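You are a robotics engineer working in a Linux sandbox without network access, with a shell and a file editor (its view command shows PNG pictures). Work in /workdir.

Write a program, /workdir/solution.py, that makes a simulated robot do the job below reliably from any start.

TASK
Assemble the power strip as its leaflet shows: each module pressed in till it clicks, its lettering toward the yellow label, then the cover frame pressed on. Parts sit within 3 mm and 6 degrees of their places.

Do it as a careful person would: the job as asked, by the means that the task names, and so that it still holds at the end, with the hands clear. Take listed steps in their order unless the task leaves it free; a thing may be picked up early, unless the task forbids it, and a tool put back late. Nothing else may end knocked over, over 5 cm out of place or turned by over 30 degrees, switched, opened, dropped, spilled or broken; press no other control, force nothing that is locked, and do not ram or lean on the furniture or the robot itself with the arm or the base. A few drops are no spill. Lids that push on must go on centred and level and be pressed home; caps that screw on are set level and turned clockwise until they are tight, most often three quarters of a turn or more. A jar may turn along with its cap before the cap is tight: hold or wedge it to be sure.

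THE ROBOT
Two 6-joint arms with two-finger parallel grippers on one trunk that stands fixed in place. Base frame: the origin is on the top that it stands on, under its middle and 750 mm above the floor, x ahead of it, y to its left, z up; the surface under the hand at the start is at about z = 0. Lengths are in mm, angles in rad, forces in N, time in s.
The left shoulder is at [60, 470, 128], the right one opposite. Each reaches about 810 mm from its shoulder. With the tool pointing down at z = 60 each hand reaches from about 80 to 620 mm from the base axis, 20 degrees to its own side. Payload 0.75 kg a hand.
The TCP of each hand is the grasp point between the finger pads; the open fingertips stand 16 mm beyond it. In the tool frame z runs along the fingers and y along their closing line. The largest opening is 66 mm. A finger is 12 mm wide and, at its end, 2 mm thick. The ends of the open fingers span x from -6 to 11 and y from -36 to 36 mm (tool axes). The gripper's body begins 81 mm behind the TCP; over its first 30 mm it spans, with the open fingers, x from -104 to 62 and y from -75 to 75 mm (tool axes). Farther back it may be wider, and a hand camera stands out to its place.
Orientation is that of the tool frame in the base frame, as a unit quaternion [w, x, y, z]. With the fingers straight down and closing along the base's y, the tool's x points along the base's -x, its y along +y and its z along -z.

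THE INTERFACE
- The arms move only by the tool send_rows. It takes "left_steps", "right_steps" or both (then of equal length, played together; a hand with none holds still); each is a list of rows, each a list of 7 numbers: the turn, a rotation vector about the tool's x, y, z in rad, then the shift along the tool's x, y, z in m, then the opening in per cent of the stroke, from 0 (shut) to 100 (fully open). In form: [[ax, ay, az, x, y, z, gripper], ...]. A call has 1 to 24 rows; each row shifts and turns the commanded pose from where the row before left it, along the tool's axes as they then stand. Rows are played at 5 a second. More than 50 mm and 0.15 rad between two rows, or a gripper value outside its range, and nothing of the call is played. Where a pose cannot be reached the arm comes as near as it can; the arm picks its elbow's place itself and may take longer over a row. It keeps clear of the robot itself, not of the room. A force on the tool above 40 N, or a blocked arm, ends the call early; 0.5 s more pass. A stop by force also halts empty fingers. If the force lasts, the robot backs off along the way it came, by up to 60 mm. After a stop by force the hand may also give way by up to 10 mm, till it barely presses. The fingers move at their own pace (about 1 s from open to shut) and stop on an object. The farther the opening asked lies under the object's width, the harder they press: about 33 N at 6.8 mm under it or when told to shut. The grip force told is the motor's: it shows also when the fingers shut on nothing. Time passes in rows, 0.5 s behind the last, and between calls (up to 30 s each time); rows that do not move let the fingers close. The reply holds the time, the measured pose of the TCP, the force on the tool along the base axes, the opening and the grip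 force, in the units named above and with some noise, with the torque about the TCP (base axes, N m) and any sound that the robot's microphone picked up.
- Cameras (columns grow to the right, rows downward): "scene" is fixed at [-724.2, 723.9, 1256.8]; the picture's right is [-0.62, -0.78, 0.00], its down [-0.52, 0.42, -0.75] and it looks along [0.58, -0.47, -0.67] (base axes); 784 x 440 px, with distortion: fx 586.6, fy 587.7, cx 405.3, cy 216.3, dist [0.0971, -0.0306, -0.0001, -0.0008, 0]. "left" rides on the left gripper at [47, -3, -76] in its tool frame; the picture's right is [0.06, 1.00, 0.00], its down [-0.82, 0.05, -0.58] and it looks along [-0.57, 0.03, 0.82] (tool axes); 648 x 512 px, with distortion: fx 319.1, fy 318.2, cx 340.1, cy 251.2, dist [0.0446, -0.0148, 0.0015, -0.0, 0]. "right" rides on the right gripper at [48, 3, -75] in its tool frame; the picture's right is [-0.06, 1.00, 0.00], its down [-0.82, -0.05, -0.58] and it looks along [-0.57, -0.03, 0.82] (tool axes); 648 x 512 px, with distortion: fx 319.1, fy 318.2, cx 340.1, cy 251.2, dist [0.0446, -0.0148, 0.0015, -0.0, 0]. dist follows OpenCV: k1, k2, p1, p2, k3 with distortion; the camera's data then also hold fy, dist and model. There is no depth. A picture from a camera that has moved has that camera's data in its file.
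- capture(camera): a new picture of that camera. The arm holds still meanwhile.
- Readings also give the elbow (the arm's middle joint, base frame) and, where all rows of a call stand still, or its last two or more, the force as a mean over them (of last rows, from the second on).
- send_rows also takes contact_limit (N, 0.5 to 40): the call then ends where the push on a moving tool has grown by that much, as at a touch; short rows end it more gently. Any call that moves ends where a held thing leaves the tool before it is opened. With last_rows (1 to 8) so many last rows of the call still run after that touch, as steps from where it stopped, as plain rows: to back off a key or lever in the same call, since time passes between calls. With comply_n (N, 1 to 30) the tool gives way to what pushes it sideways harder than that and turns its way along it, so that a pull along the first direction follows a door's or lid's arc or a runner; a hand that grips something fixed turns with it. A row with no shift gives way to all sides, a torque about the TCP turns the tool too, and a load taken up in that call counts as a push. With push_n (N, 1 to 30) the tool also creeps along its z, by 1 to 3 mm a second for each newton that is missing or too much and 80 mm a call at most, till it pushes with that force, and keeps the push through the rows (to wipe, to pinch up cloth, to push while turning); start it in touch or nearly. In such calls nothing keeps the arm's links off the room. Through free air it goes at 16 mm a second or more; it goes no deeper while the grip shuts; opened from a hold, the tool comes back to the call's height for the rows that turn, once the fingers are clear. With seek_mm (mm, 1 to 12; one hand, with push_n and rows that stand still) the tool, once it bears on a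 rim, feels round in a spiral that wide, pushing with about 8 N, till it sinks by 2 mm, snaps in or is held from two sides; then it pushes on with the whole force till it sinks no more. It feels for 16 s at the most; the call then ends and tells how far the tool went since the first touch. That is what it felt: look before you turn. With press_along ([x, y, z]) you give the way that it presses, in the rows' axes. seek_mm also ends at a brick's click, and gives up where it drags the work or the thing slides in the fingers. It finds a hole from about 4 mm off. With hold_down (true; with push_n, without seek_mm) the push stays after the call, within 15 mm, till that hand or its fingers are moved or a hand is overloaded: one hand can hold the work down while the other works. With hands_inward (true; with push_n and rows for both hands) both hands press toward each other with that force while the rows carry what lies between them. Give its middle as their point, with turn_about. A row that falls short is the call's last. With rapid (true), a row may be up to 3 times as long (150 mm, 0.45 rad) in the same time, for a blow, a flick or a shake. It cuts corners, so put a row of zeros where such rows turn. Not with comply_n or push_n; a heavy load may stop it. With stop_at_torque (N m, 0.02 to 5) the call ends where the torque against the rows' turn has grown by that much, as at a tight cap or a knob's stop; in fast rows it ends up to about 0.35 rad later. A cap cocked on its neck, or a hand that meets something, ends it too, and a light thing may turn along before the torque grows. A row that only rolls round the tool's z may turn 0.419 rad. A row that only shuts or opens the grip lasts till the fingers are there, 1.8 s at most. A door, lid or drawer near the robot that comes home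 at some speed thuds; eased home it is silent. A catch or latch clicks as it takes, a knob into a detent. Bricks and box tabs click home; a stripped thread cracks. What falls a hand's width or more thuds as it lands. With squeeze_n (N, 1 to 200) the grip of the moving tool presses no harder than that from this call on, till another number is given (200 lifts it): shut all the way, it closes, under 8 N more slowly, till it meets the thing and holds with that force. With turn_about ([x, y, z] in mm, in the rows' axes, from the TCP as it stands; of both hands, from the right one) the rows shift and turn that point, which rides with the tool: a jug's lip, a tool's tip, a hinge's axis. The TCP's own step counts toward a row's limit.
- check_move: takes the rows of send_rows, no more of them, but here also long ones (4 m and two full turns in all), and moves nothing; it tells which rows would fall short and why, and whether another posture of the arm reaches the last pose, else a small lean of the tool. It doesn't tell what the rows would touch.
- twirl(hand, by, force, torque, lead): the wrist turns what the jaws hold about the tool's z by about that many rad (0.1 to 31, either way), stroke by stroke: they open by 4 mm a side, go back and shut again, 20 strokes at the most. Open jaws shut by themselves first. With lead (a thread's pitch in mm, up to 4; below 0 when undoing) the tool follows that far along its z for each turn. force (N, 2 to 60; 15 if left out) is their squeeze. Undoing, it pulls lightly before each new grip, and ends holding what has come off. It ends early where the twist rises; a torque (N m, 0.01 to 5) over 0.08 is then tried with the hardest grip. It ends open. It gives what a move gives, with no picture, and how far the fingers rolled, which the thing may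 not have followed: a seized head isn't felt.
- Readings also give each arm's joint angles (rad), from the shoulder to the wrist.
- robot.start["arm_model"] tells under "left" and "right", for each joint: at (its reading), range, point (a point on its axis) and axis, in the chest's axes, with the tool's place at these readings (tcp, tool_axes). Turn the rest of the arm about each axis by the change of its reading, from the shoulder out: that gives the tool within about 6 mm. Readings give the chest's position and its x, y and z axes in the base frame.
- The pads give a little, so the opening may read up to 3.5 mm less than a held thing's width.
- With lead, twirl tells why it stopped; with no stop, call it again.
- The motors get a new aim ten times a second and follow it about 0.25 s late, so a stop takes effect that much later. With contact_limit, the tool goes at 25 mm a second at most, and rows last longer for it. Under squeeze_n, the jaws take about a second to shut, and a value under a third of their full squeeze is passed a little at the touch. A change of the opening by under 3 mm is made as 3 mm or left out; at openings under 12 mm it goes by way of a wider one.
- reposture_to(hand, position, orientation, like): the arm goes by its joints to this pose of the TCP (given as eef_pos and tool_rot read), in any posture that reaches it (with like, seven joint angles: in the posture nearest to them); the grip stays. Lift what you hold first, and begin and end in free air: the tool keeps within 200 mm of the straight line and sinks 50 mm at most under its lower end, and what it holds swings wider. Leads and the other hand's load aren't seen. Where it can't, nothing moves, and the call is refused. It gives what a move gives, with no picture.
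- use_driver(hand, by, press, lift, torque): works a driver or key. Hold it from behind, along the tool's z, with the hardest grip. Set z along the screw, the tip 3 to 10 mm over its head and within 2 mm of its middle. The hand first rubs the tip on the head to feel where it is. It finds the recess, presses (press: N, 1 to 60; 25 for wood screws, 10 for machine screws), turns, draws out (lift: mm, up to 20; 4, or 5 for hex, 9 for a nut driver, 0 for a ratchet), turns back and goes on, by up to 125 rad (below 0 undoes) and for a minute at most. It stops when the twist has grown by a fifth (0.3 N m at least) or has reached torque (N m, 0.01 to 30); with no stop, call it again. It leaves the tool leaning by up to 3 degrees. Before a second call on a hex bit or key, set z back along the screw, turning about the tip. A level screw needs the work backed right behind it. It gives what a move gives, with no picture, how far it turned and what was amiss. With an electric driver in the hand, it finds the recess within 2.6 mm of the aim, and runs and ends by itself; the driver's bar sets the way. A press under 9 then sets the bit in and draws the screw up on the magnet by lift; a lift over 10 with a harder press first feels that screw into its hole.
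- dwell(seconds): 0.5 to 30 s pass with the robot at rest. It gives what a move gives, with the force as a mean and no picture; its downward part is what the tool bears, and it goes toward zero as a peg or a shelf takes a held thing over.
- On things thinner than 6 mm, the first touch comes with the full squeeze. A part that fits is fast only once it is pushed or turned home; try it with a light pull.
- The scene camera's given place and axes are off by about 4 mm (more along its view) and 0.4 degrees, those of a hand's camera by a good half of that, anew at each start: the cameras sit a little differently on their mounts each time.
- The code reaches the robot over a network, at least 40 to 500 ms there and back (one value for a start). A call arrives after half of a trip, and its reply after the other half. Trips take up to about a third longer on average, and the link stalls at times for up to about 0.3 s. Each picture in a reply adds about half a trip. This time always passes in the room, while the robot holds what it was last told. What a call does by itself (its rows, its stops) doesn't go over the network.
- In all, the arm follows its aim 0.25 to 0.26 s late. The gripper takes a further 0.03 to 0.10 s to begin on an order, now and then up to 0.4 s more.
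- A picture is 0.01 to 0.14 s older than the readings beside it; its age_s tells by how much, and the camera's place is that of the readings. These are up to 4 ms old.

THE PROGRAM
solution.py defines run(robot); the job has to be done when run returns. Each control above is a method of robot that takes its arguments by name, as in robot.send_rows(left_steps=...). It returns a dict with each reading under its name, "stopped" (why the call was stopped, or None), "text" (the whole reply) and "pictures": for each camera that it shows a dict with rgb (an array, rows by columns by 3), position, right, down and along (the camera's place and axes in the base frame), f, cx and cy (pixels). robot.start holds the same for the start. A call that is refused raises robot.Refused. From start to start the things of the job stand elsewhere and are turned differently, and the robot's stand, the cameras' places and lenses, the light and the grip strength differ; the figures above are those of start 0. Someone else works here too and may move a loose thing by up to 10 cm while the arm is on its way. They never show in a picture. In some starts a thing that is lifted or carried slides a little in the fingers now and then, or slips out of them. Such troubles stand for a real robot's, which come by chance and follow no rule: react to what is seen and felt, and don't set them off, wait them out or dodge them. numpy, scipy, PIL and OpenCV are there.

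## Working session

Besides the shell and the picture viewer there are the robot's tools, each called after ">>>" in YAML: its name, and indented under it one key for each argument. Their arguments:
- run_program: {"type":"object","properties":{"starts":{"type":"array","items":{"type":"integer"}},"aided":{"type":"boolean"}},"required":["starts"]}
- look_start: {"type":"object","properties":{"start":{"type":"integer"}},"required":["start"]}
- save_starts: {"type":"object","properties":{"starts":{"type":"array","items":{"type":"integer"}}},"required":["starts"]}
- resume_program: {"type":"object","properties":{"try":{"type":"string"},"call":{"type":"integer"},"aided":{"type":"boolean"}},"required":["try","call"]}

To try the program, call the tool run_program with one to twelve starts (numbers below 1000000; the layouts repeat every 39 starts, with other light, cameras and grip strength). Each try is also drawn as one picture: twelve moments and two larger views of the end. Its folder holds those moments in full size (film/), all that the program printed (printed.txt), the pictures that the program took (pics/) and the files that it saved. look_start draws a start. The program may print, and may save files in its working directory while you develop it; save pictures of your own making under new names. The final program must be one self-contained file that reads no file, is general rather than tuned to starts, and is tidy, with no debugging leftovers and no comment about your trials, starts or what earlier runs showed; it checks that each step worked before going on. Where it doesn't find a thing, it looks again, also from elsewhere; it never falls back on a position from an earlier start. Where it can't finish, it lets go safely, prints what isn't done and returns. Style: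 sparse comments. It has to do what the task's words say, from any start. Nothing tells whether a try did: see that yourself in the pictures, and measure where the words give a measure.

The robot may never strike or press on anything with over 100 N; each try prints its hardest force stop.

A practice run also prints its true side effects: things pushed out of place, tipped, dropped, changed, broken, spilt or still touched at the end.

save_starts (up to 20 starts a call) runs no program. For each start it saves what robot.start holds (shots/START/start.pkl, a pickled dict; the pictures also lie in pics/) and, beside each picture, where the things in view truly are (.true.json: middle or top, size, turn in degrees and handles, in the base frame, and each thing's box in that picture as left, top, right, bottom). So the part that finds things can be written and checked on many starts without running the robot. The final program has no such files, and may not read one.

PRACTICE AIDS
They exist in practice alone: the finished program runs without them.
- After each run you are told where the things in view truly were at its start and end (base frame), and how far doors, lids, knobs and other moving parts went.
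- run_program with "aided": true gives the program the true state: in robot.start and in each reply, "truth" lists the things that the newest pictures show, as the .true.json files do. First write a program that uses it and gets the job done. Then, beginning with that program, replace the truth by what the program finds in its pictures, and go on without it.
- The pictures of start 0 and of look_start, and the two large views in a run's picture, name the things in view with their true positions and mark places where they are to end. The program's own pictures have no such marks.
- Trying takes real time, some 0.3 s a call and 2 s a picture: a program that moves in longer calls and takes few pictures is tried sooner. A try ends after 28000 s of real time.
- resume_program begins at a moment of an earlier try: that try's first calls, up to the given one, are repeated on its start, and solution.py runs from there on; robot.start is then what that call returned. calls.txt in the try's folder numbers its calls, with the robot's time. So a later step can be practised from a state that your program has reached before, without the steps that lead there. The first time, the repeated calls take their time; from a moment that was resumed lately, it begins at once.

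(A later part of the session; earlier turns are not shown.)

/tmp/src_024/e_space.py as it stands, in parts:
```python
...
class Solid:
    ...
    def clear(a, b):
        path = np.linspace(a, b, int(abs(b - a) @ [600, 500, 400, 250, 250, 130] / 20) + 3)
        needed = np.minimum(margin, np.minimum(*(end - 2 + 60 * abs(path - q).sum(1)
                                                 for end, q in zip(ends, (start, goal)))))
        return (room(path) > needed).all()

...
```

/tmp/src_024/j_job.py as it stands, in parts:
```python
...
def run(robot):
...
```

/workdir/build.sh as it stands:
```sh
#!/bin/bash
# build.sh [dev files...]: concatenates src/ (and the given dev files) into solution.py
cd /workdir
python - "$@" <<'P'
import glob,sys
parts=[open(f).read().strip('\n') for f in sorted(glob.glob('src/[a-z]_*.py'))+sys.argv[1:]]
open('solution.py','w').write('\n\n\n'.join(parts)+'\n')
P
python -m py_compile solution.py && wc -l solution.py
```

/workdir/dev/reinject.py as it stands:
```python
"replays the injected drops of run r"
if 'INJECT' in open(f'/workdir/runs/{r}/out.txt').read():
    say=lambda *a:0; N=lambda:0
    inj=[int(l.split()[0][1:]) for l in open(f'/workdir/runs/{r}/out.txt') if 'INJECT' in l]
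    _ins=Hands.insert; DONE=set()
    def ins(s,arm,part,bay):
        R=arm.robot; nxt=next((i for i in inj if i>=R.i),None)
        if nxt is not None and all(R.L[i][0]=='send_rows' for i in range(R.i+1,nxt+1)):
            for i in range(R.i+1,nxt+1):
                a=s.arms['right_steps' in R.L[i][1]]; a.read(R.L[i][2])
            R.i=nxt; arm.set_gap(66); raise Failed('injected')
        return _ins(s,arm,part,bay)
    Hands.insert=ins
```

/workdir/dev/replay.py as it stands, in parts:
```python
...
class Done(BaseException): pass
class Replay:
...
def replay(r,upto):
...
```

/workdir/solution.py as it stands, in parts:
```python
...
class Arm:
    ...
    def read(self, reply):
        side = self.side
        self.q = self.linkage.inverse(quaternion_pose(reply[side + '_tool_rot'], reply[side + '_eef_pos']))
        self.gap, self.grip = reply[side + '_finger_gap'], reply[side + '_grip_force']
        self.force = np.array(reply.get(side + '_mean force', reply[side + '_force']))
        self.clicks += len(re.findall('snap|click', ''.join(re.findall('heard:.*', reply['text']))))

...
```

```bash
cd /workdir && cat src/i_plan*
```

```text
HOVER = 42.0
MAX_TILT = 57
WAYS_UP = [EYE, turn('x', 180)] + [turn(axis, degrees) for axis in 'xy' for degrees in (90, -90)]


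def grasp_set(kind):
    """Tool poses in the part's frame."""
    grasps = []
    for side in (0, 180):
        fingers = turn('z', side) @ shift(*-TIP)
        if kind == 'cover':
            grasps += [shift(x, 0, -3.0) @ turn('y', 180 + tilt) @ fingers
                       for x in range(-60, 61, 20) for tilt in (0, -12, 12, -25, 25)]
            continue
        for across, quarter, tilt in itertools.product((EYE, turn('z', 90), turn('x', 90)), range(0, 360, 90),
                                                       (0, 12, 25, 38, 45, 52, 65, 78)):
            grasps.append(across @ turn('y', quarter + tilt) @ shift(0, 0, -4) @ fingers)
    return np.array(grasps)


def grip_width(kind, grasp):
    return SIZE[kind][int(np.argmax(abs(grasp[:3, 1])))]


def open_gap(kind, grasp):
    return min(grip_width(kind, grasp) + 18, STROKE)


def bite(part):
    """How far the fingertips reach onto the held part."""
    grasp = inv(part.offset)
    back = -grasp[:3, 2]
    return ((np.array(part.size) / 2 - np.sign(back) * apply(grasp, TIP)) / np.maximum(abs(back), 1e-3)).min()


def tilt_of(tools):
    return np.degrees(np.arccos(np.clip(-tools[..., 2, 2], -1, 1)))


def effort(arm, tools, rise=HOVER):
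    """A cost for working at these tool poses; infinite where they or the way down to them are out of reach."""
    low, high = arm.posture(tools), arm.posture(raised(tools, rise))
    reached = arm.allows(low) & arm.allows(high) & (abs(low - high).max(-1) < 1)
    straightness = np.maximum([1.0, 0.7] - np.minimum(low, high)[..., [2, 4]], 0)
    cost = (tilt_of(tools) / 45) ** 2 + straightness ** 2 @ [2, 5] + 0.02 * abs(low[..., 5])
    for q in arm.trouble:
        difference = (tools - arm.linkage.forward(q + arm.offsets))[..., :3, :]
        cost += 2.5 * np.exp(-(difference ** 2).sum(-2) @ [2.5, 2.5, 2.5, 80 ** -2])
    return np.where(reached, cost, np.inf)


def crowding(arm, tools, spheres, solids, rise=HOVER):
    """A cost for the hand's nearness to things on the way down to these tool poses."""
    room = np.min([clearance(arm, arm.posture(raised(tools, z)), spheres, solids, -np.inf) for z in (0, rise / 2, rise)], 0)
    return np.where((room > 2) & (clearance(arm, arm.posture(tools), spheres, []) > 1.5),
                    np.maximum(1 - room / 14, 0) ** 2 * 1.5, np.inf)


def free_places(world, part):
    """Resting poses on bare table, with room around them."""
    solids = world.solids(part)
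    spots = np.array([(x, y, 10.0) for x in range(90, 400, 20) for y in range(-360, 361, 20)])
    room = np.min([solid.distance(spots) for solid in solids], 0)
    bare = cv2.erode(world.bare, np.ones((25, 25), np.uint8))
    cell = np.rint((spots[:, :2] - [PLAN_X[0, 0], PLAN_Y[0, 0]]) / CELL).astype(int)
    room[(bare[cell[:, 0], cell[:, 1]] < 0) & (np.min([abs(spots[:, 1]) - 240, spots[:, 0] - 190], 0) > 0)] = 0
    room = np.minimum(room, 90) - 0.02 * abs(spots[:, 1])
    chosen = []
    while room.max() > 38 and len(chosen) < 30:
        chosen.append(spots[room.argmax()])
        room[np.linalg.norm(spots - chosen[-1], axis=1) < 65] = 0
    ways = WAYS_UP[:1] if part.kind == 'cover' else WAYS_UP
    places = [resting(part.kind, shift(*spot) @ turn('z', yaw) @ way)
              for spot in chosen for way in ways for yaw in range(0, 360, 15 if part.kind == 'cover' else 30)]
    if part.kind == 'cover':
        rim = load_spheres(EYE, part.size)[:, :3]
        places = [T for T in places if min(solid.distance(apply(T, rim)).min() for solid in solids) > 12]
    return places


def plan_move(world, part, goal, detours=False):
    """The cheapest chain of picks and puts that takes the part to the goal.

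    Gives its cost and its first step: the arm, the grasp, and where to put the part (None for the goal).
    """
    grasps, solids, held = grasp_set(part.kind), world.solids(part), part.carrier in world.arms
    if held:
        grasps = np.concatenate([[inv(part.offset)], grasps])
    places = np.array([part.pose, goal] + (free_places(world, part) if detours else []))
    upward = places[:, 2, :3]
    usable = (upward @ grasps[:, :3, 2].T < -np.cos(np.radians(MAX_TILT))) & (abs(upward @ grasps[:, :3, 1].T) < 0.6)
    usable[1] &= abs(grasps[:, 1, 1]) > 0.9
    p, g = np.nonzero(usable)
    cost = np.full((len(places), 2, len(grasps)), np.inf)
    for a, arm in enumerate(world.arms):
        cost[p, a, g] = effort(arm, places[p] @ grasps[g])
    cost[1] *= 2.5
    cost[2:] += np.where(places[2:, 2, 3] > 15, 1.0, 0)[:, None, None]
    # The camera should look along the housing, and see the part's face.
    ahead = goal @ grasps @ shift(-70, 0, 0)
    cost[1] += abs(apply(inv(world.housing.pose), ahead[:, :3, 3])[:, 0]) / 400
    cost[1] += (grasps @ world.arms[0].mount)[:, 2, 3] < 55
    cost += abs(grasps[:, 0, 3] + grasps[:, 0, :3] @ TIP) / 60 * (part.kind == 'cover')
    if held:
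        cost[0] = np.inf
        cost[0, world.arms.index(part.carrier), 0] = 0
        cost[1, :, 0] += 0 if part.faced else np.inf
    gaps = np.array([open_gap(part.kind, grasp) for grasp in grasps])
    checked, best = {0} if held else set(), (np.inf, None)
    while True:
        togo = np.where(np.arange(len(places)) == 1, 0, np.inf)
        for _ in range(4):
            holding = (cost + togo[:, None, None]).min(0)
            togo = np.minimum(togo, (cost + holding).min((1, 2)) + 2)
        if not np.isfinite(togo[0]):
            break
        chain, steps = [0], []
        while chain[-1] != 1 and len(chain) < 6:
            a, g = np.unravel_index((cost[chain[-1]] + holding).argmin(), holding.shape)
            chain.append(int((cost[:, a, g] + togo).argmin()))
            steps.append((world.arms[a], grasps[g], None if chain[-1] == 1 else places[chain[-1]]))
        if checked.issuperset(chain):
            best = togo[0], steps[0]
            break
        for p in set(chain) - checked:
            checked.add(p)
            for (a, arm), gap in itertools.product(enumerate(world.arms), set(gaps)):
                g = np.flatnonzero(np.isfinite(cost[p, a]) & (gaps == gap))
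                if len(g):
                    cost[p, a, g] += crowding(arm, places[p] @ grasps[g], hand_spheres(gap), solids)
    return best if detours or best[0] < 5 else plan_move(world, part, goal, True)


def pressing_spot(part, bay, attempt):
    """In the housing's frame, as low as when home: the part's middle, then its higher side or the cover's ends."""
    half = np.array(part.size) / 2
    if bay is None:
        aside = [(0, -70, 70)[attempt], 0]
    else:
        aside = np.clip(-100 * part.offset[:2, 2], 8 - half[:2], half[:2] - 8) * (attempt > 0)
    return shift(*apply(part.offset, half * UP)[:2] + aside, seat(bay)[2, 3] + half[2])


def plan_press(world, spot, gap):
    """The arm and tool pose for pressing on a spot of the housing's, the fingers across it if they are open."""
    solids, options = world.solids(world.housing, *world.fitted()), []
    tools = np.array([spot @ pointing_down(0, 0, 0, yaw, tilt) @ shift(*-TIP)
                      for yaw in range(0, 360, 180 if gap else 15) for tilt in (0, -12, 12, -25, 25)])
    for arm in world.arms:
        cost = 3 * effort(arm, tools) + 0.1 * abs(arm.posture(tools) - arm.q).sum(1)
        reached = np.isfinite(cost)
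        if reached.any():
            cost[reached] += crowding(arm, tools[reached], hand_spheres(gap), solids)
        options.append((cost.min(), arm, tools[cost.argmin()]))
    cost, arm, tool = min(options, key=lambda option: option[0])
    if not np.isfinite(cost):
        raise Failed('no hand can press there')
    return arm, tool


def plan_look(world, target, facing=None, avoid=(), distances=(170, 240)):
    """The arm and tool pose for a clear look at a point, from the side that facing points to if given."""
    solids, spheres, options = world.solids(), hand_spheres(STROKE), []
    boxes = [Solid(where, size) for where, size in world.hiding(EYE, None)] + robot_solids(world.arms)
    boxes = [box for box in boxes if box.distance(target) > 1]
    for arm in [arm for arm in world.arms if not world.load(arm)]:
        tools = []
        for yaw, tilt, off_axis, far in itertools.product(range(0, 360, 15), (-20, 0, 20), (12, 38), distances):
            T = pointing_down(0, 0, 0, yaw, tilt)
            sight = turn('y', -off_axis)[:3, 2] * far
            tools.append(shift(*target - apply(T, arm.mount[:3, 3] + sight)) @ T)
        tools = np.array(tools)
        q, eyes = arm.posture(tools), (tools @ arm.mount)[:, :3, 3]
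        far = np.linalg.norm(eyes - target, axis=1)
        back = (eyes - target) / far[:, None]
        cost = far / 200 + 0.15 * abs(q - arm.q).sum(1) - 3 * back @ (UP if facing is None else facing)
        for eye in avoid:
            cost += 3 * np.exp(-(np.linalg.norm(eyes - eye, axis=1) / 90) ** 2)
        sights = target + back[:, None] * np.linspace(22, 170, 20)[:, None]
        good = arm.allows(q) & (back[:, 2] > 0.55) & (np.min([box.distance(sights).min(1) for box in boxes], 0) > 5)
        good[good] = clearance(arm, q[good], spheres, solids) > 18
        options += [(c, arm, T) for c, T in zip(cost[good], tools[good])]
    return min(options, key=lambda option: option[0])[1:] if options else None
```

```bash
cd /workdir && cat src/j_job*
```

```text
# Poses for a look round: x, y toward the arm's own side, z, yaw, tilt. The last is where an arm waits.
SURVEY = [(220, 160, 270, 75, 20), (140, 80, 270, 0, 20), (260, 280, 270, -90, 20),
          (340, 240, 270, -165, 20), (180, 360, 270, 0, 20)]
PRESS_FORCES = (14, 18, 22, 26, 29, 32, 34, 36, 38, 42, 46)
MAX_STEPS, MAX_FAILURES = 36, 9


class Hands:
    """The moves that the job is made of."""

    def __init__(self, robot):
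        self.arms = [Arm(robot, side) for side in ('left', 'right')]
        self.world = World(self.arms)
        self.variation = itertools.cycle((0, 1, -1))

    def move(self, arm, postures, touch=False):
        stopped = arm.follow(postures, touch)
        if stopped:
            arm.trouble.append(postures[-1])
            raise Failed(f'the {arm.side} arm {stopped}')

    def descend(self, arm, target, heights, touch=False, way=UP):
        """Come down on the target by stages, each making up for the last one's error."""
        for height in heights:
            self.move(arm, arm.line(shift(*np.multiply(way, height)) @ target, 4 if touch else 10), touch)

    def touch_down(self, arm, target, heights, force):
        for height in heights:
            self.descend(arm, target, [height], touch=True)
            if arm.force[2] > force:
                break

    def rise(self, arm, height):
        """Go straight up, as far as the arm can."""
        postures = arm.line(raised(arm.tool, height), 15)
        reached = np.cumprod(arm.allows(postures, JOINT_LIMITS)).astype(bool)
        if reached.any():
            self.move(arm, postures[reached])

    def swing_to(self, arm, target):
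        spheres, part = hand_spheres(arm.gap), self.world.load(arm)
        if part:
            spheres = np.vstack([spheres, load_spheres(part.offset, part.size)])
        route_with = functools.partial(find_route, arm, arm.posture(target), spheres, self.world.solids())
        route = route_with(14) or route_with(4)
        if route is None:
            arm.trouble.append(arm.posture(target))
            raise Failed(f'the {arm.side} arm has no clear way')
        for q in route:
            self.move(arm, arm.swing(q))

    @staticmethod
    def survey_pose(arm, k, aside=0):
        x, y, z, yaw, tilt = SURVEY[k]
        return pointing_down(x, (y + 45 * aside) * arm.sign, z, (yaw + 25 * aside) * arm.sign, tilt)

    def park(self, arm):
        if distance(arm.tool, self.survey_pose(arm, -1)) > 40:
            self.swing_to(arm, self.survey_pose(arm, -1))

    def travel(self, arm, target):
        self.park(self.arms[1 - self.arms.index(arm)])
        self.swing_to(arm, target)

    def look_round(self):
        """Views of the whole table, from other places than the time before."""
        views, aside = [], next(self.variation)
        for arm in self.arms:
            if not self.world.load(arm):
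                arm.set_gap(STROKE)
                for tool in (self.survey_pose(arm, k, aside) for k in range(len(SURVEY))):
                    if not aside or arm.allows(arm.posture(tool)):
                        self.travel(arm, tool)
                        views.append(arm.look())
        return views

    def look_at(self, point, earlier, facing=None, distances=(170, 240)):
        """A list with a view of the point from another place than the earlier ones, if there is such a place."""
        plan = plan_look(self.world, point, facing, [view.camera[:3, 3] for view in earlier], distances)
        if plan is None:
            return []
        arm, tool = plan
        arm.set_gap(STROKE)
        self.travel(arm, tool)
        return [arm.look()]

    def survey(self):
        for arm in self.arms:
            self.move(arm, arm.line(shift(min(300 - arm.tool[0, 3], 0), 0, 0) @ arm.tool, 40))
            self.park(arm)
        views = self.look_round()
        for arm in self.arms:
            mounts = (fit_mount(view) for view in views if view.arm is arm)
            arm.mount = next((mount for mount in mounts if mount is not None), arm.mount)
        for view in views:
            view.mask_fingers(inv(view.arm.mount), view.gap)
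        self.world.get_bearings(views)
        self.world.search(views)
        return True

    def find(self, part):
        """Look for a missing part: near where it was, then all over the table."""
        views = []
        for _ in range(0 if part.last_seen is None else 3):
            views += self.look_at(np.r_[part.last_seen[:2, 3], 48], views, distances=(240, 300))
            if len(views) > part.fallen:
                self.world.review(views)
            if not part.missing:
                return
        self.world.review(views + self.look_round())
        if part.missing:
            part.fallen = part is not self.world.housing
            raise Failed(f'the {part.name} is not to be found')

    def inspect(self, part):
        """Look closely at a module till it is clear which way round it lies, or which side is hidden."""
        views = []
        for _ in range(3):
            where = part.pose
            if views and where[:3, 2] @ views[-1].camera[:3, 2] < 0:
                where = where @ turn('x', 180)
            facing = where[:3, 2] if up_axis(where) != 2 else where[:3, 2] * np.sign(where[2, 2])
            for view in self.look_at(where[:3, 3], views, facing):
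                views.append(view)
                if part not in self.world.see(view, part):
                    part.lose()
                    self.world.search(views)
            if part.missing:
                raise Failed(f'the {part.name} is not where it was')
            if part.faced:
                return

    def sight(self, view, part):
        """Where the view shows the part to be; fails unless that is about where it was."""
        expected, fit = part.pose, self.world.see(view, part).get(part)
        if not fit:
            view.arm.trouble.append(view.q)
            part.lose()
            raise Failed(f'the {part.name} is not where it was')
        where = located(view, part, fit)
        if distance(where, expected) > 12 or angle(inv(where) @ expected) > 15:
            raise Failed(f'the {part.name} has moved')
        return where

    def pick(self, arm, part, grasp):
        target = part.pose @ grasp
        way = UP - target[2, 1] * target[:3, 1]
        arm.set_gap(open_gap(part.kind, grasp))
        self.travel(arm, raised(target, HOVER))
        self.descend(arm, self.sight(arm.look(), part) @ grasp, [24], way=way)
        where = self.sight(arm.look(), part)
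        self.descend(arm, where @ grasp, [16, 6, 0], way=way)
        arm.set_gap(0)
        if abs(arm.gap + 1.5 - grip_width(part.kind, grasp)) > 3:
            arm.trouble.append(arm.q)
            arm.set_gap(open_gap(part.kind, grasp))
            raise Failed(f'the fingers missed the {part.name}')
        part.ride(arm, inv(arm.tool) @ where)
        part.taken_with, part.fallen = arm.tool, False
        self.rise(arm, HOVER + 8)
        if not self.check_hold(arm.look(), part) or bite(part) < 4:
            arm.trouble.append(arm.q)
            self.set_down(arm, part, where)
            raise Failed(f'the {part.name} sits badly in the fingers')

    def check_hold(self, view, part):
        """See how the part sits in the fingers; False if the picture doesn't tell."""
        arm, others, down = view.arm, self.world.hiding(view.camera, part), -view.arm.tool[2, :3]

        def best(swings, reaches, degrees):
            doubt = spread((0.7, degrees, 0.7), (2, 0.5, 2), part.offset)
            starts = [inv(arm.mount) @ shift(*TIP + down * slide) @ turn('y', swing) @ shift(*-TIP) @ part.offset
                      for slide in (0, 3, 6, 10) for swing in swings]
            fits = [view.track(part.model, seen, doubt, reach, others) for seen in starts for reach in reaches]
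            return max(fits, key=lambda fit: fit.quality - 0.01 * distance(arm.mount @ fit.seen, part.offset))

        fit = best([0], (0, 8), 0.5)
        if fit.quality < 0.6:
            turned = best(range(-24, 25, 8), [14], 4)
            fit = turned if turned.quality > fit.quality + 0.15 else fit
        if fit.quality < 0.45:
            return False
        part.offset = arm.mount @ turned_like(part.kind, fit.seen, self.world.recognise(view, part, fit).seen)
        return True

    @staticmethod
    def release(arm, part):
        arm.set_gap(min(grip_width(part.kind, inv(part.offset)) + 14, STROKE))

    def put(self, arm, part, place):
        self.travel(arm, raised(place @ inv(part.offset), HOVER))
        self.check_hold(arm.look(), part)
        self.set_down(arm, part, place)

    def set_down(self, arm, part, place):
        place = turned_like(part.kind, place, part.pose)
        target = place @ inv(part.offset)
        self.descend(arm, target, [24, 14])
        self.touch_down(arm, target, (6, 0), arm.force[2] + 12)
        self.release(arm, part)
        self.world.place(part, place)
        self.rise(arm, HOVER + 8)

    def aim(self, arm, part, bay):
        """The tool pose that has the held part on its seat, from one picture of both."""
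        view, before = arm.look(), part.offset
        if not self.check_hold(view, part):
            arm.trouble.append(arm.q)
            raise Failed(f'the {part.name} is not to be seen in the fingers')
        if angle(inv(before) @ part.offset) > 10:
            raise Failed(f'the {part.name} has turned in the fingers')
        return self.sight(view, self.world.housing) @ seat(bay) @ inv(part.offset)

    def insert(self, arm, part, bay):
        """Lower the held part into its bay, or the cover over the modules, and let go."""
        housing, (rim, catch) = self.world.housing, entry(bay)
        self.travel(arm, raised(housing.pose @ seat(bay) @ inv(part.offset), HOVER + 6))
        self.descend(arm, self.aim(arm, part, bay), [rim + 18, rim + 11])
        for _ in range(4):
            target = self.aim(arm, part, bay)
            self.descend(arm, target, [rim + 6, rim + 3])
            self.descend(arm, target, [catch], touch=True)
            self.aim(arm, part, bay)
            if (inv(housing.pose @ seat(bay)) @ part.pose)[2, 3] < rim - 2.5:
                break
            self.rise(arm, 16)
            self.descend(arm, target, [rim + 11])
        else:
            arm.trouble.append(arm.q)
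            raise Failed(f'the {part.name} does not go in')
        self.release(arm, part)
        part.ride(housing, shift(0, 0, catch) @ seat(bay))
        self.rise(arm, 35)

    def press(self, part, bay, attempt):
        """Press on the part; True if it clicks home."""
        world, gap = self.world, 49 if bay is None else 0
        spot = world.housing.pose @ pressing_spot(part, bay, attempt)
        arm, tool = plan_press(world, spot, gap)
        arm.set_gap(STROKE)
        self.travel(arm, raised(tool, HOVER))
        self.sight(arm.look(), part)
        tool = world.housing.pose @ pressing_spot(part, bay, attempt) @ inv(spot) @ tool
        if not world.lodged(part, bay):
            raise Failed(f'the {part.name} does not sit in its place')
        arm.set_gap(gap)
        self.descend(arm, tool, [20, 13])
        clicks = arm.clicks
        self.touch_down(arm, tool, range(8, -8, -3), 9)
        for force in PRESS_FORCES:
            if arm.clicks > clicks or arm.bear(force):
                break
        home = arm.clicks > clicks and (arm.tool - tool)[2, 3] < 3.5
        if not home:
            arm.trouble.append(arm.q)
        self.rise(arm, 50)
        return home


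class Job(Hands):
    def fetch(self, parts, goal):
        """Pick up the part that is in the way, or else the one that is easiest to bring to the goal."""
        parts = [part for part in parts if part.carrier is self.world.housing] or parts
        for part in parts:
            if not part.faced:
                self.inspect(part)
        _, step, part = min(((*plan_move(self.world, part, goal), part) for part in parts), key=lambda plan: plan[0])
        if step is None:
            part.lose()
            raise Failed(f'no hand can take the {part.name}')
        self.pick(step[0], part, step[1])

    def deliver(self, part, bay, goal):
        """Insert the held part, or set it down where it can be taken in a better way."""
        arm, step = part.carrier, plan_move(self.world, part, goal)[1]
        if step is None:
            self.put(arm, part, part.taken_with @ part.offset)
        elif step[2] is not None:
            self.put(arm, part, step[2])
        else:
            self.insert(arm, part, bay)

    def push_home(self, part, bay):
        """True once the part has clicked, or is seen to lie on its seat after the hardest presses."""
        if any(self.press(part, bay, attempt) for attempt in range(3)):
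            return True
        for view in self.look_at(part.pose[:3, 3], []):
            self.sight(view, part)
        seated = distance(part.offset, seat(bay)) < 2.5
        if seated and bay is None and sum(arm.clicks for arm in self.arms) <= len(BAYS):
            raise Stuck('the cover lies in its place but does not click')
        return seated

    def advance(self, bay):
        """Take the work on that bay, or on the cover (None), one step further; True once it is done."""
        world = self.world
        if world.housing.missing:
            self.find(world.housing)
        parts, goal = world.loose(bay), raised(world.housing.pose @ seat(bay), 6)
        for part in parts:
            if part.carrier in self.arms:
                self.deliver(part, bay, goal)
                return False
            if world.lodged(part, bay) and self.push_home(part, bay):
                world.fix(part, bay)
                return True
        missing = [part for part in parts if part.missing]
        if missing:
            self.find(missing[0])
        else:
            self.fetch(parts, goal)
        return False

    def recover(self, doubt):
        """After a failed step: feel whether the hands still hold their parts, and lift them clear.

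        With doubt, a hand that cannot get its part in has the housing looked for anew.
        """
        for arm in self.arms:
            part = self.world.load(arm)
            if part:
                arm.set_gap(0)
                if arm.gap < 12:
                    part.lose()
                elif doubt:
                    self.world.housing.lose()
            if arm.tool[2, 3] < 90:
                self.rise(arm, 100 - arm.tool[2, 3])

    def withdraw(self):
        """Put back whatever is still held and take the hands away."""
        for arm in self.arms:
            part = self.world.load(arm)
            if part:
                self.put(arm, part, part.taken_with @ part.offset)
        for arm in self.arms:
            self.park(arm)
            arm.set_gap(STROKE)
        return True

    def persist(self, step, *arguments):
        """Repeat a step till it tells that it is done, recovering from what goes wrong on the way."""
        failures, shaken = [], False
        for _ in range(MAX_STEPS):
            try:
                if shaken:
                    self.recover(len(failures) % 3 == 0)
                shaken = False
                if step(*arguments):
                    return
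            except (Failed, ValueError, IndexError, cv2.error) as error:
                failures.append(error)
                shaken = True
                if len(failures) == MAX_FAILURES:
                    break
        raise Stuck(failures[-1] if failures else 'it took too many steps')


def run(robot):
    job = Job(robot)
    to_do = sorted(range(len(BAYS)), key=lambda bay: ORDER.index(BAYS[bay][0])) + [None]
    try:
        job.persist(job.survey)
        while to_do:
            job.persist(job.advance, to_do[0])
            to_do.pop(0)
        print('The power strip is assembled.')
    except Stuck as error:
        names = ['the cover frame' if bay is None else f'the {BAYS[bay][0]} module of bay {bay + 1}' for bay in to_do]
        print(f'Gave up: {error}. Not done: {", ".join(names)}.')
    try:
        job.persist(job.withdraw)
    except Stuck as error:
        print(f'The hands are not clear: {error}.')
```

```bash
cd /workdir && cat dev/state.py dev/replay.py dev/hook.py dev/trace.py | head -170; ls runs | tail -20; awk 'length>120{print FILENAME": "FNR": "length}' src/*.py
```

```text
"""state(run, upto, src): the job as that older code had it at that call, with today's classes; cached."""
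import os
exec(open('/workdir/dev/replay.py').read())
def state(r,upto,src=None):
    f=f'/tmp/state_{r}_{upto}.pkl'
    if not os.path.exists(f):
        A={'__name__':'old'}; code=open('/workdir/dev/lib.py').read().replace('/workdir/src',src or '/tmp/src_'+r[:3])
        exec(code,A); exec(open('/workdir/dev/replay.py').read().replace("exec(open('/workdir/dev/lib.py').read())",''),A)
        A['r']=r; exec(open('/workdir/dev/reinject.py').read(),A)
        job,R=A['replay'](r,upto); seen={}
        def conv(o):
            if id(o) in seen: return
            seen[id(o)]=o
            if isinstance(o,(list,tuple)): [conv(x) for x in o]
            elif type(o).__module__=='old' and type(o).__name__!='Replay':
                o.__class__=globals()[type(o).__name__]; conv(list(o.__dict__.values()))
        conv(job)
        for a in job.arms: a.robot=None
        job.variation=None
        pickle.dump(job,open(f,'wb'))
    job=pickle.load(open(f,'rb')); R=Replay(r,10**6); R.i=upto
    for a in job.arms: a.robot=R
    return job,R
def views_from(job,R,a,b):
    V=[]
    for i in range(a,b+1):
        n,kw,rep=R.L[i]
        if 'left_eef_pos' in rep and n!='capture':
            for arm in job.arms: arm.read(rep)
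        if n=='capture': V.append(view_at(job,R,i)); V[-1].call=i; V[-1].truth=rep.get('truth')
    return V
"""Replays a logged run through the current code till the calls differ; then gives the job's state."""
exec(open('/workdir/dev/lib.py').read())
class Done(BaseException): pass
class Replay:
    class Refused(Exception): pass
    def __init__(s,run,upto): s.L=load(run); s.start=unpack(s.L[0][2]); s.i=0; s.upto=upto
    def __getattr__(s,name):
        def call(**kw):
            s.i+=1
            if s.i>s.upto or s.L[s.i][0]!=name: raise Done()
            return unpack(s.L[s.i][2])
        return call
def replay(r,upto):
    R=Replay(r,upto); box=[]; init=Job.__init__
    def keep(s,robot): init(s,robot); box.append(s)
    Job.__init__=keep
    try: run(R)
    except Done: pass
    Job.__init__=init
    if R.i<=upto: print('diverged at',R.i)
    return box[0],R
def view_at(job,R,i):
    kw,r=R.L[i][1:]; arm=job.arms[kw['camera']=='right']; R.i=i-1; R.upto=i; return arm.look()
def show(job,v,s=1.0):
    im=bgr(v,s); W=job.world
    for p in W.placed(): draw(v,p.model,inv(v.camera)@p.pose,im,s,others=W.hiding(v.camera,p))
    return im
import pickle, traceback, time
np.set_printoptions(precision=2, suppress=True, linewidth=170)
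class Logger:
    def __init__(s, robot):
        s.r=robot; s.start=robot.start; s.Refused=robot.Refused; s.log=[('start',{},s.pack(robot.start))]; s.last=robot.start; s.truth=robot.start.get('truth')
    def pack(s, r):
        r=dict(r)
        if r.get('pictures'):
            r['pictures']={c:{k:(cv2.imencode('.png',v)[1] if k=='rgb' else v) for k,v in p.items()} for c,p in r['pictures'].items()}
        return r
    def __getattr__(s, name):
        def call(**kw):
            r=getattr(s.r,name)(**kw); s.log.append((name,kw,s.pack(r)))
            if 'time_s' in r and 'left_eef_pos' in r: s.last=r
            if r.get('truth'): s.truth=r['truth']
            return r
        return call
    def save(s): pickle.dump(s.log,open('log.pkl','wb'))
def notes(text): return [l for l in text.split('\n') if not l.startswith(('left_','right_','chest','time_s')) and 'joints allow' not in l and 'stops so far' not in l and not l.startswith('stopped')]
OUT=[]
ROBOT=[None]
def say(*a): OUT.append(' '.join(str(x) for x in a))
def dv(T): return (to_vec(T)*[57.3,57.3,57.3,1,1,1]).round(1)
def N(): return '#%d'%(len(ROBOT[0].log)-1)
def traced(cls, name, after=None, before=None):
    f=getattr(cls,name)
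    def g(self,*a,**k):
        m=before(self,*a,**k) if before else None
        try: r=f(self,*a,**k)
        except Exception as e:
            if name in ('advance','survey','withdraw','recover'): say(N(),'TROUBLE',type(e).__name__,e)
            raise
        if after: after(self,r,*a,**k)
        return r
    setattr(cls,name,g)
def truth(kinds):
    return [(t['name'][:2],*[int(c) for c in t['centre']],int(t['yaw']),t['tilt']) for t in ROBOT[0].truth or [] if t['name'][:2] in kinds and 'yaw' in t]
def near_truth(part,T):
    c=[t for t in truth([{'housing':'st'}.get(part.kind,part.kind[:2])])]
    return min(c,key=lambda t:np.linalg.norm(np.array(t[1:4])-T[:3,3])) if c else None
def _send(a,r,rows,**k):
    n=notes(ROBOT[0].last['text'])
    if n or r or k: say('  ',N(),a.side[0],r and r[:90],n,'F',a.force,'z %.1f'%a.tool[2,3])
traced(Arm,'send',_send)
traced(Arm,'bear',lambda a,r,f: say('   bear',f,'F',a.force.round(),'z %.1f'%a.tool[2,3]))
_ch=Hands.check_hold
def ch(s,view,part):
    o=part.offset; r=_ch(s,view,part); say('  ',N(),'hold',r,dv(inv(o)@part.offset),'gap',view.gap,'rel',dv(inv(s.world.housing.pose)@part.pose) if not s.world.housing.missing else '',near_truth(part,part.pose)); return r
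Hands.check_hold=ch
traced(World,'see',lambda w,r,v,*k: say('  ',N(),'see',' '.join('%s%.2f'%(p.kind[0],f.quality) for p,f in r.items())))
traced(World,'search',lambda w,r,v: say('  ',N(),'search',len(v),'missing',[p.kind for p in w.parts if p.missing]))
traced(World,'lodged',lambda w,r,p,b: say('  ',N(),'lodged',r,dv(inv(seat(b))@p.offset)) if p.carrier is w.housing else 0)
traced(Hands,'pick',None,lambda s,a,p,g: say(N(),'PICK',p.kind,a.side,p.pose[:3,3].round(),'tilt',tilt_of(p.pose@g).round(),'faced',p.faced))
traced(Hands,'put',None,lambda s,a,p,T: say(N(),'PUT',p.kind,T[:3,3].round(),'tilt',tilt_of(T@inv(p.offset)).round()))
traced(Hands,'insert',None,lambda s,a,p,b: say(N(),'INSERT',p.kind,b,'tilt',tilt_of(s.world.housing.pose@inv(p.offset)).round()))
traced(Hands,'press',lambda s,r,p,*k,**kk: say(N(),'PRESSED',r))
traced(Hands,'inspect',lambda s,r,p: say(N(),'INSPECTED',p.kind,p.faced))
traced(Hands,'find',None,lambda s,p: say(N(),'FIND',p.kind))
for _n in ('advance','withdraw','recover'): traced(Job,_n)
traced(Hands,'survey')
traced(World,'adopt',lambda w,r,p,T,fits: say('  ',N(),'ADOPT',p.kind,T[:3,3].round(),'lean %.0f'%angle(inv(levelled(T))@T),'up',up_axis(T),'faced',p.faced,['%.2f'%f.quality for v,f in fits],near_truth(p,T)) if p.last_seen is not None and len(ROBOT[0].log)>40 else 0)
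_run=run
def run(robot):
    robot=ROBOT[0]=Logger(robot); t=time.time()
    try: _run(robot)
    except Exception: say(traceback.format_exc()); print(traceback.format_exc().split("\n")[-2])
    say('real %.0f cpu %.0f'%(time.time()-t,time.process_time()))
    robot.save(); open('out.txt','w').write('\n'.join(OUT))
023_start11
023_start15
023_start17
023_start2
023_start25
023_start29
023_start4
023_start9
024_start100
024_start101
024_start102
024_start103
024_start104
024_start105
024_start106
024_start107
024_start108
024_start109
024_start110
024_start111
src/a_geom.py: 24: 122
src/b_model.py: 23: 123
src/b_model.py: 87: 122
src/c_view.py: 75: 123
src/c_view.py: 180: 122
src/d_arm.py: 120: 121
src/f_find.py: 196: 125
src/h_world.py: 243: 123
src/i_plan.py: 55: 124
```

```bash
cd /workdir && ./build.sh && python - <<'P'
import re,ast,collections
s=open('solution.py').read()
t=ast.parse(s)
names=collections.Counter(re.findall(r'[A-Za-z_][A-Za-z_0-9]*',s))
print([n for n,c in names.items() if c==1 and (n.isupper() or any(isinstance(x,(ast.FunctionDef,ast.ClassDef)) and x.name==n for x in ast.walk(t)))])
# unused locals / args
for f in ast.walk(t):
    if isinstance(f,ast.FunctionDef):
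        st={n.id for n in ast.walk(f) if isinstance(n,ast.Name) and isinstance(n.ctx,ast.Store)}|{a.arg for a in f.args.args}
        ld={n.id for n in ast.walk(f) if isinstance(n,ast.Name) and isinstance(n.ctx,ast.Load)}
        u=st-ld-{'_','self'}
        if u: print(f.name,u)
at=collections.Counter((n.attr,type(n.ctx).__name__) for n in ast.walk(t) if isinstance(n,ast.Attribute))
print([a for (a,c) in at if c=='Store' and (a,'Load') not in at])
P
```

```text
1897 solution.py
['LEAFLET_DEPTH', 'INTER_LINEAR', 'BORDER_REPLICATE', 'N', 'BORDER_CONSTANT', 'MORPH_ELLIPSE', 'MORPH_CLOSE', 'RETR_LIST', 'CHAIN_APPROX_SIMPLE', 'TM_CCORR', 'run']
search {'at'}
['grip']
```

```bash
cd /workdir && cat > dev/t40.py <<'P'
import sys,glob
exec(open('/workdir/dev/replay.py').read())
_fl=find_leaflet
res=[]
def find_leaflet(plan):
    r=_fl(plan); res.append(r); raise Done()
for d in sorted(sum((glob.glob('/workdir/runs/%s_start*'%n) for n in sys.argv[1:]),[])):
    r=d.split('/')[-1]; res.clear()
    R=Replay(r,60)
    try: run(R)
    except Done: pass
    if res: s,T=res[0]; print(r,'%.2f'%s,T[:2,3].round(),round(np.degrees(np.arctan2(T[1,0],T[0,0]))),end=' | ',flush=True)
    else: print(r,'none',end=' | ')
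P
export OMP_NUM_THREADS=1; (python dev/t40.py 019 020 > /tmp/a.txt 2>&1 & python dev/t40.py 021 024 018 > /tmp/b.txt 2>&1; wait); cat /tmp/a.txt; echo; cat /tmp/b.txt
```

```text
019_start13 0.51 [435.  81.] -2 | 019_start15 0.44 [396.  45.] 1 | 019_start16 0.57 [441.  84.] 2 | 019_start17 0.52 [438.  93.] -1 | 019_start18 0.55 [441.  90.] 0 | 019_start19 0.56 [438.  96.] -1 | 019_start2 0.52 [441.  99.] -1 | 019_start20 0.52 [435. 177.] 0 | 019_start21 0.57 [444. 297.] 2 | 019_start22 0.43 [435. 198.] 1 | 019_start23 0.54 [438. 207.] 1 | 019_start4 0.58 [438.  96.] -1 | 020_start24 0.47 [426. 102.] 0 | 020_start25 0.43 [384. 150.] 1 | 020_start26 0.35 [384. 102.] 1 | 020_start27 0.43 [366. 240.] 1 | 020_start28 0.44 [438.  66.] 0 | 020_start29 0.49 [432.  51.] 3 | 020_start30 0.45 [441.  99.] 2 | 020_start31 0.49 [438. 210.] 1 | 020_start32 0.53 [432.  81.] 4 | 020_start33 0.55 [438. 102.] 1 | 020_start34 0.50 [438. 150.] 1 | 020_start35 0.54 [432.  24.] 1 | 
018_start1 0.58 [438. -27.] 2 | 018_start10 0.45 [441.  99.] -1 | 018_start11 0.46 [441.  72.] 3 | 018_start12 0.58 [438.  27.] -1 | 018_start14 0.50 [432.  90.] 1 | 018_start3 0.39 [345. 102.] 0 | 018_start8 0.38 [378.  66.] 0 | 018_start9 0.46 [339. 105.] 4 | 021_start0 0.49 [441.  81.] 4 | 021_start24 0.47 [426. 102.] 0 | 021_start27 0.43 [366. 240.] 1 | 021_start32 0.52 [429.  81.] 5 | 021_start36 0.55 [438.  51.] 3 | 021_start37 0.56 [444.  84.] 1 | 021_start38 0.34 [378. 141.] -1 | 021_start5 0.42 [390. 120.] 4 | 021_start6 0.41 [444. 204.] -1 | 021_start7 0.38 [381. 153.] -1 | 024_start100 0.50 [432. 201.] 1 | 024_start101 0.53 [438. 207.] 1 | 024_start102 0.46 [426. 102.] 0 | 024_start103 0.44 [384. 153.] 1 | 024_start104 0.40 [384. 105.] 1 | 024_start105 0.45 [369. 237.] 1 | 024_start106 0.49 [438.  69.]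 0 | 024_start107 0.55 [435.  51.] 3 | 024_start108 0.44 [435.  96.] 3 | 024_start109 0.51 [435. 213.] 1 | 024_start110 0.52 [432.  81.] 4 | 024_start111 0.49 [441. 105.] 0 | 
```

```bash
cd /workdir && python dev/brief.py 018 019 020 021 024 2>/dev/null | grep -E "left tool" | cut -c1-420; cat dev/brief.py | head -30; ls runs | sed 's/_start.*//' | uniq -c | tr '\n' ' '
```

```text
import sys,glob,re
for d in sorted(glob.glob('/workdir/runs/%s_start*'%sys.argv[1])):
    try: L=open(d+'/out.txt').read().split('\n')
    except Exception: print(d,'no trace'); continue
    o=[]
    for l in L:
        w=l.split()
        if len(w)<2: continue
        if w[1]=='PICK': o.append(w[2][0]+w[3][0].upper())
        elif w[1]=='PUT': o.append('put')
        elif w[1]=='PRESSED': o.append('ok' if w[2]=='True' else '{NOCLICK %s}'%w[0])
        elif w[1]=='INSPECTED': o.append('i' if w[3]=='True' else 'i?')
        elif w[1]=='TROUBLE': o.append('{%s %s}'%(w[0],re.sub(r'stopped in row.*?: |; the comm.*|the ','',' '.join(w[3:]))[:60]))
        elif w[1]=='INJECT': o.append('INJ')
        elif w[1]=='ADOPT' : o.append('<%s>'%' '.join(w[2:]).split(' faced')[0])
        elif w[0] in('real','Traceback'): o.append(l)
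    print(d.split('_start')[1]+':',' '.join(o))
      1 002       1 004       4 005       1 006       8 007      12 008       2 009       3 010       2 011       1 012       1 013       2 014       3 015       6 016       1 017       8 018      12 019      12 020      10 021       6 022       8 023      12 024 
```

```bash
cd /workdir && for n in 014 015 016 017 018 019 020 021 024; do python dev/brief.py $n 2>/dev/null | grep -E "left tool|badly|turned" | sed "s/^/$n /" | cut -c1-460; done; grep -l "left the tool" runs/024*/out.txt; grep -B12 -A3 "held thing left" runs/024_start103/out.txt | cut -c1-220 | tail -80
```

```text
015 0: wR {#41 right arm held thing left tool} {#77 white part is not to be found} {#111 white part is not to be found} {#145 white part is not to be found} {#179 white part is not to be found} {#213 white part is not to be found} {#247 white part is not to be found} {#281 white part is not to be found} Traceback (most recent call last): real 423 cpu 167
015 2: wR ok wR ok wL ok oR {#166 right arm held thing left tool} oR ok i bL ok bR put bL ok cR ok {NOCLICK #361} {NOCLICK #379} real 389 cpu 104
016 0: wR ok wR {#69 white module is not where it was} <white [ 249. -215. 13.] lean 0 up 2> i wR ok wR ok oR ok {#212 blue module is not where it was} <blue [124. 72. 10.] lean 0 up 0> i bL {#227 blue module is not where it was} <blue [ 436. -203. 10.] lean 0 up 0> i bR put bR ok bL {#334 blue module is not where it was} <blue [124. 72. 10.] lean 0 up 0> i bL put bR {#379 blue module has turned in fingers} put bR {#415 blue module does not sit in its plac
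016 3: wL ok wL ok wR ok oR put oL ok i bR put bL {#294 blue module is not where it was} <blue [174. 118. 48.] lean 2 up 2> bL {#310 fingers missed blue module} bL {#315 blue module is not where it was} <blue [176. 124. 37.] lean 3 up 2> bL {#334 housing is not where it was} <housing [ 96. 113. 15.] lean 0 up 2> {#342 housing is not where it was} <housing [ 96. 113. 15.] lean 0 up 2> put bL {#402 blue module does not go in} put bL {#431 blue module sits ba
016 5: wR ok wL ok wL {#105 white module is not where it was} <white [136. 259. 13.] lean 0 up 2> wL ok oR {#163 orange module is not where it was} <orange [ -2. -243. 13.] lean 0 up 2> oR {#179 right arm held thing left tool} <orange [82. 7. 13.] lean 0 up 2> i? oL put i oR put oR ok {#291 blue module is not where it was} <blue [246. 242. 10.] lean 0 up 0> i bL put bL ok bR put bL ok cR ok real 660 cpu 126
019 17: wL ok wL ok wR ok oR {#161 orange module sits badly in fingers} oR ok i <blue [336. 158. 10.] lean 0 up 0> i bR put bR ok bL put bR put bR ok cR ok real 749 cpu 100
020 24: wR ok wR ok wL ok oR ok bL put bL {#227 blue module does not sit in its place} bL {#244 blue module sits badly in fingers} bL {#250 blue module is not where it was} <blue [265. 77. 44.] lean 5 up 2> ok bL put bR ok cR ok real 642 cpu 108
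020 27: wL ok wL ok wL ok oL {#146 left arm held thing left tool} <orange [186. -90. 13.] lean 0 up 2> oL {#167 left arm held thing left tool} <orange [ 81. 126. 44.] lean 22 up 2> oL ok bL ok bL ok cL ok real 594 cpu 94
020 29: wL ok wR ok wR ok oR ok i i bR put bR ok bL put bL ok cR {#323 right arm held thing left tool} <cover [370. -76. 6.] lean 0 up 2> cR ok real 619 cpu 92
020 32: wL ok wL ok wR ok oR ok bL put bR ok bR put bR ok cR {#302 right arm held thing left tool} {#339 cover is not to be found} <housing [254. 9. 15.] lean 0 up 2> <cover [262. 9. 37.] lean 13 up 2> cL ok real 748 cpu 166
024 103: wL {#31 white module is not where it was} wL {#48 left arm held thing left tool} <white [228. 101. 46.] lean 16 up 2> wL ok wL ok wR ok oR ok bR put bR ok bL put bR ok cR {#340 right arm held thing left tool} <cover [228. 11. 37.] lean 2 up 2> cL {#358 left arm held thing left tool} <cover [228. 5. 39.] lean 2 up 2> ok real 859 cpu 160
runs/024_start103/out.txt
   #28 search 10 missing []
#28 PICK white left [192. 254.  13.] tilt 0.0 faced True
   #31 see h0.62 c0.64 w0.62
#31 TROUBLE Failed the white module is not where it was
#32 FIND white
   #35 see h0.67 c0.72 w0.77
   #35 search 1 missing []
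#35 PICK white left [298. 183.  13.] tilt 0.0 faced True
   #38 see w0.77 w0.86
   #40 see w0.75 w0.81
   #46 hold True [ 0.5 -0.   0.  -0.5  0.3 -4.9] gap 40.8 rel [   0.5    0.9  164.7 -175.    67.    41.7] ('wh', 299, 183, 56, 74, 0)
#46 INSERT white 0 tilt 0.0
   #48 l stopped in row 24 (left hand): the held thing left the tool; the commanded pose is now the [] F [-4.46  9.74 -0.73] z 100.0
#48 TROUBLE Failed the left arm stopped in row 24 (left hand): the held thing left the tool; the commanded pose is now the measured one
#49 FIND white
   #55 see h0.65 c0.75 b0.69 b0.56
   #55 see h0.65 c0.72
--
   #318 lodged True [ 0.9  0.6 -0.  -1.2  0.4  7.5]
   bear 14 F [ 1.  2. 12.] z 65.6
   bear 18 F [-1. -2. 13.] z 64.7
   bear 22 F [ 2.  5. 13.] z 59.9
   #327 r None ['heard: snap'] F [ 1.31  3.95 22.26] z 58.3
   bear 26 F [ 1.  4. 22.] z 58.3
#328 PRESSED True
#328 PICK cover right [313.   5.   6.] tilt 0.0 faced True
   #331 see h0.50 c0.71
   #333 see h0.56 c0.69
   #339 hold True [ 0.2 -0.2 -0.1 -0.2  0.4  0.4] gap 57.0 rel [-0.2 -0.4 -2.6  3.1 86.5 36. ] ('co', 316, 6, 51, -93, 0)
#339 INSERT cover None tilt 1.0
   #340 r stopped in row 5 (right hand): the held thing left the tool; the commanded pose is now the [] F [ 6.04 17.96 -0.24] z 99.7
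#340 TROUBLE Failed the right arm stopped in row 5 (right hand): the held thing left the tool; the commanded pose is now the measured one
#341 FIND cover
   #348 see h0.60
   #348 see h0.60
   #348 ADOPT cover [228.  11.  37.] lean 2 up 2 faced True ['0.80', '0.59'] ('co', 230, 10, 37, -91, 0)
   #348 search 2 missing []
   #348 lodged False [ -2.3   0.6 179.7  -3.7   0.9   2.1]
#348 PICK cover left [228.  12.  38.] tilt 2.0 faced True
   #351 see h0.72 c0.77
   #353 see h0.66 c0.78
   #358 l stopped in row 6 (left hand): the held thing left the tool; the commanded pose is now the  [] F [ 0.84 -0.95 -6.77] z 95.0
#358 TROUBLE Failed the left arm stopped in row 6 (left hand): the held thing left the tool; the commanded pose is now the measured one
#359 FIND cover
   #366 see h0.54
   #366 see h0.55
```

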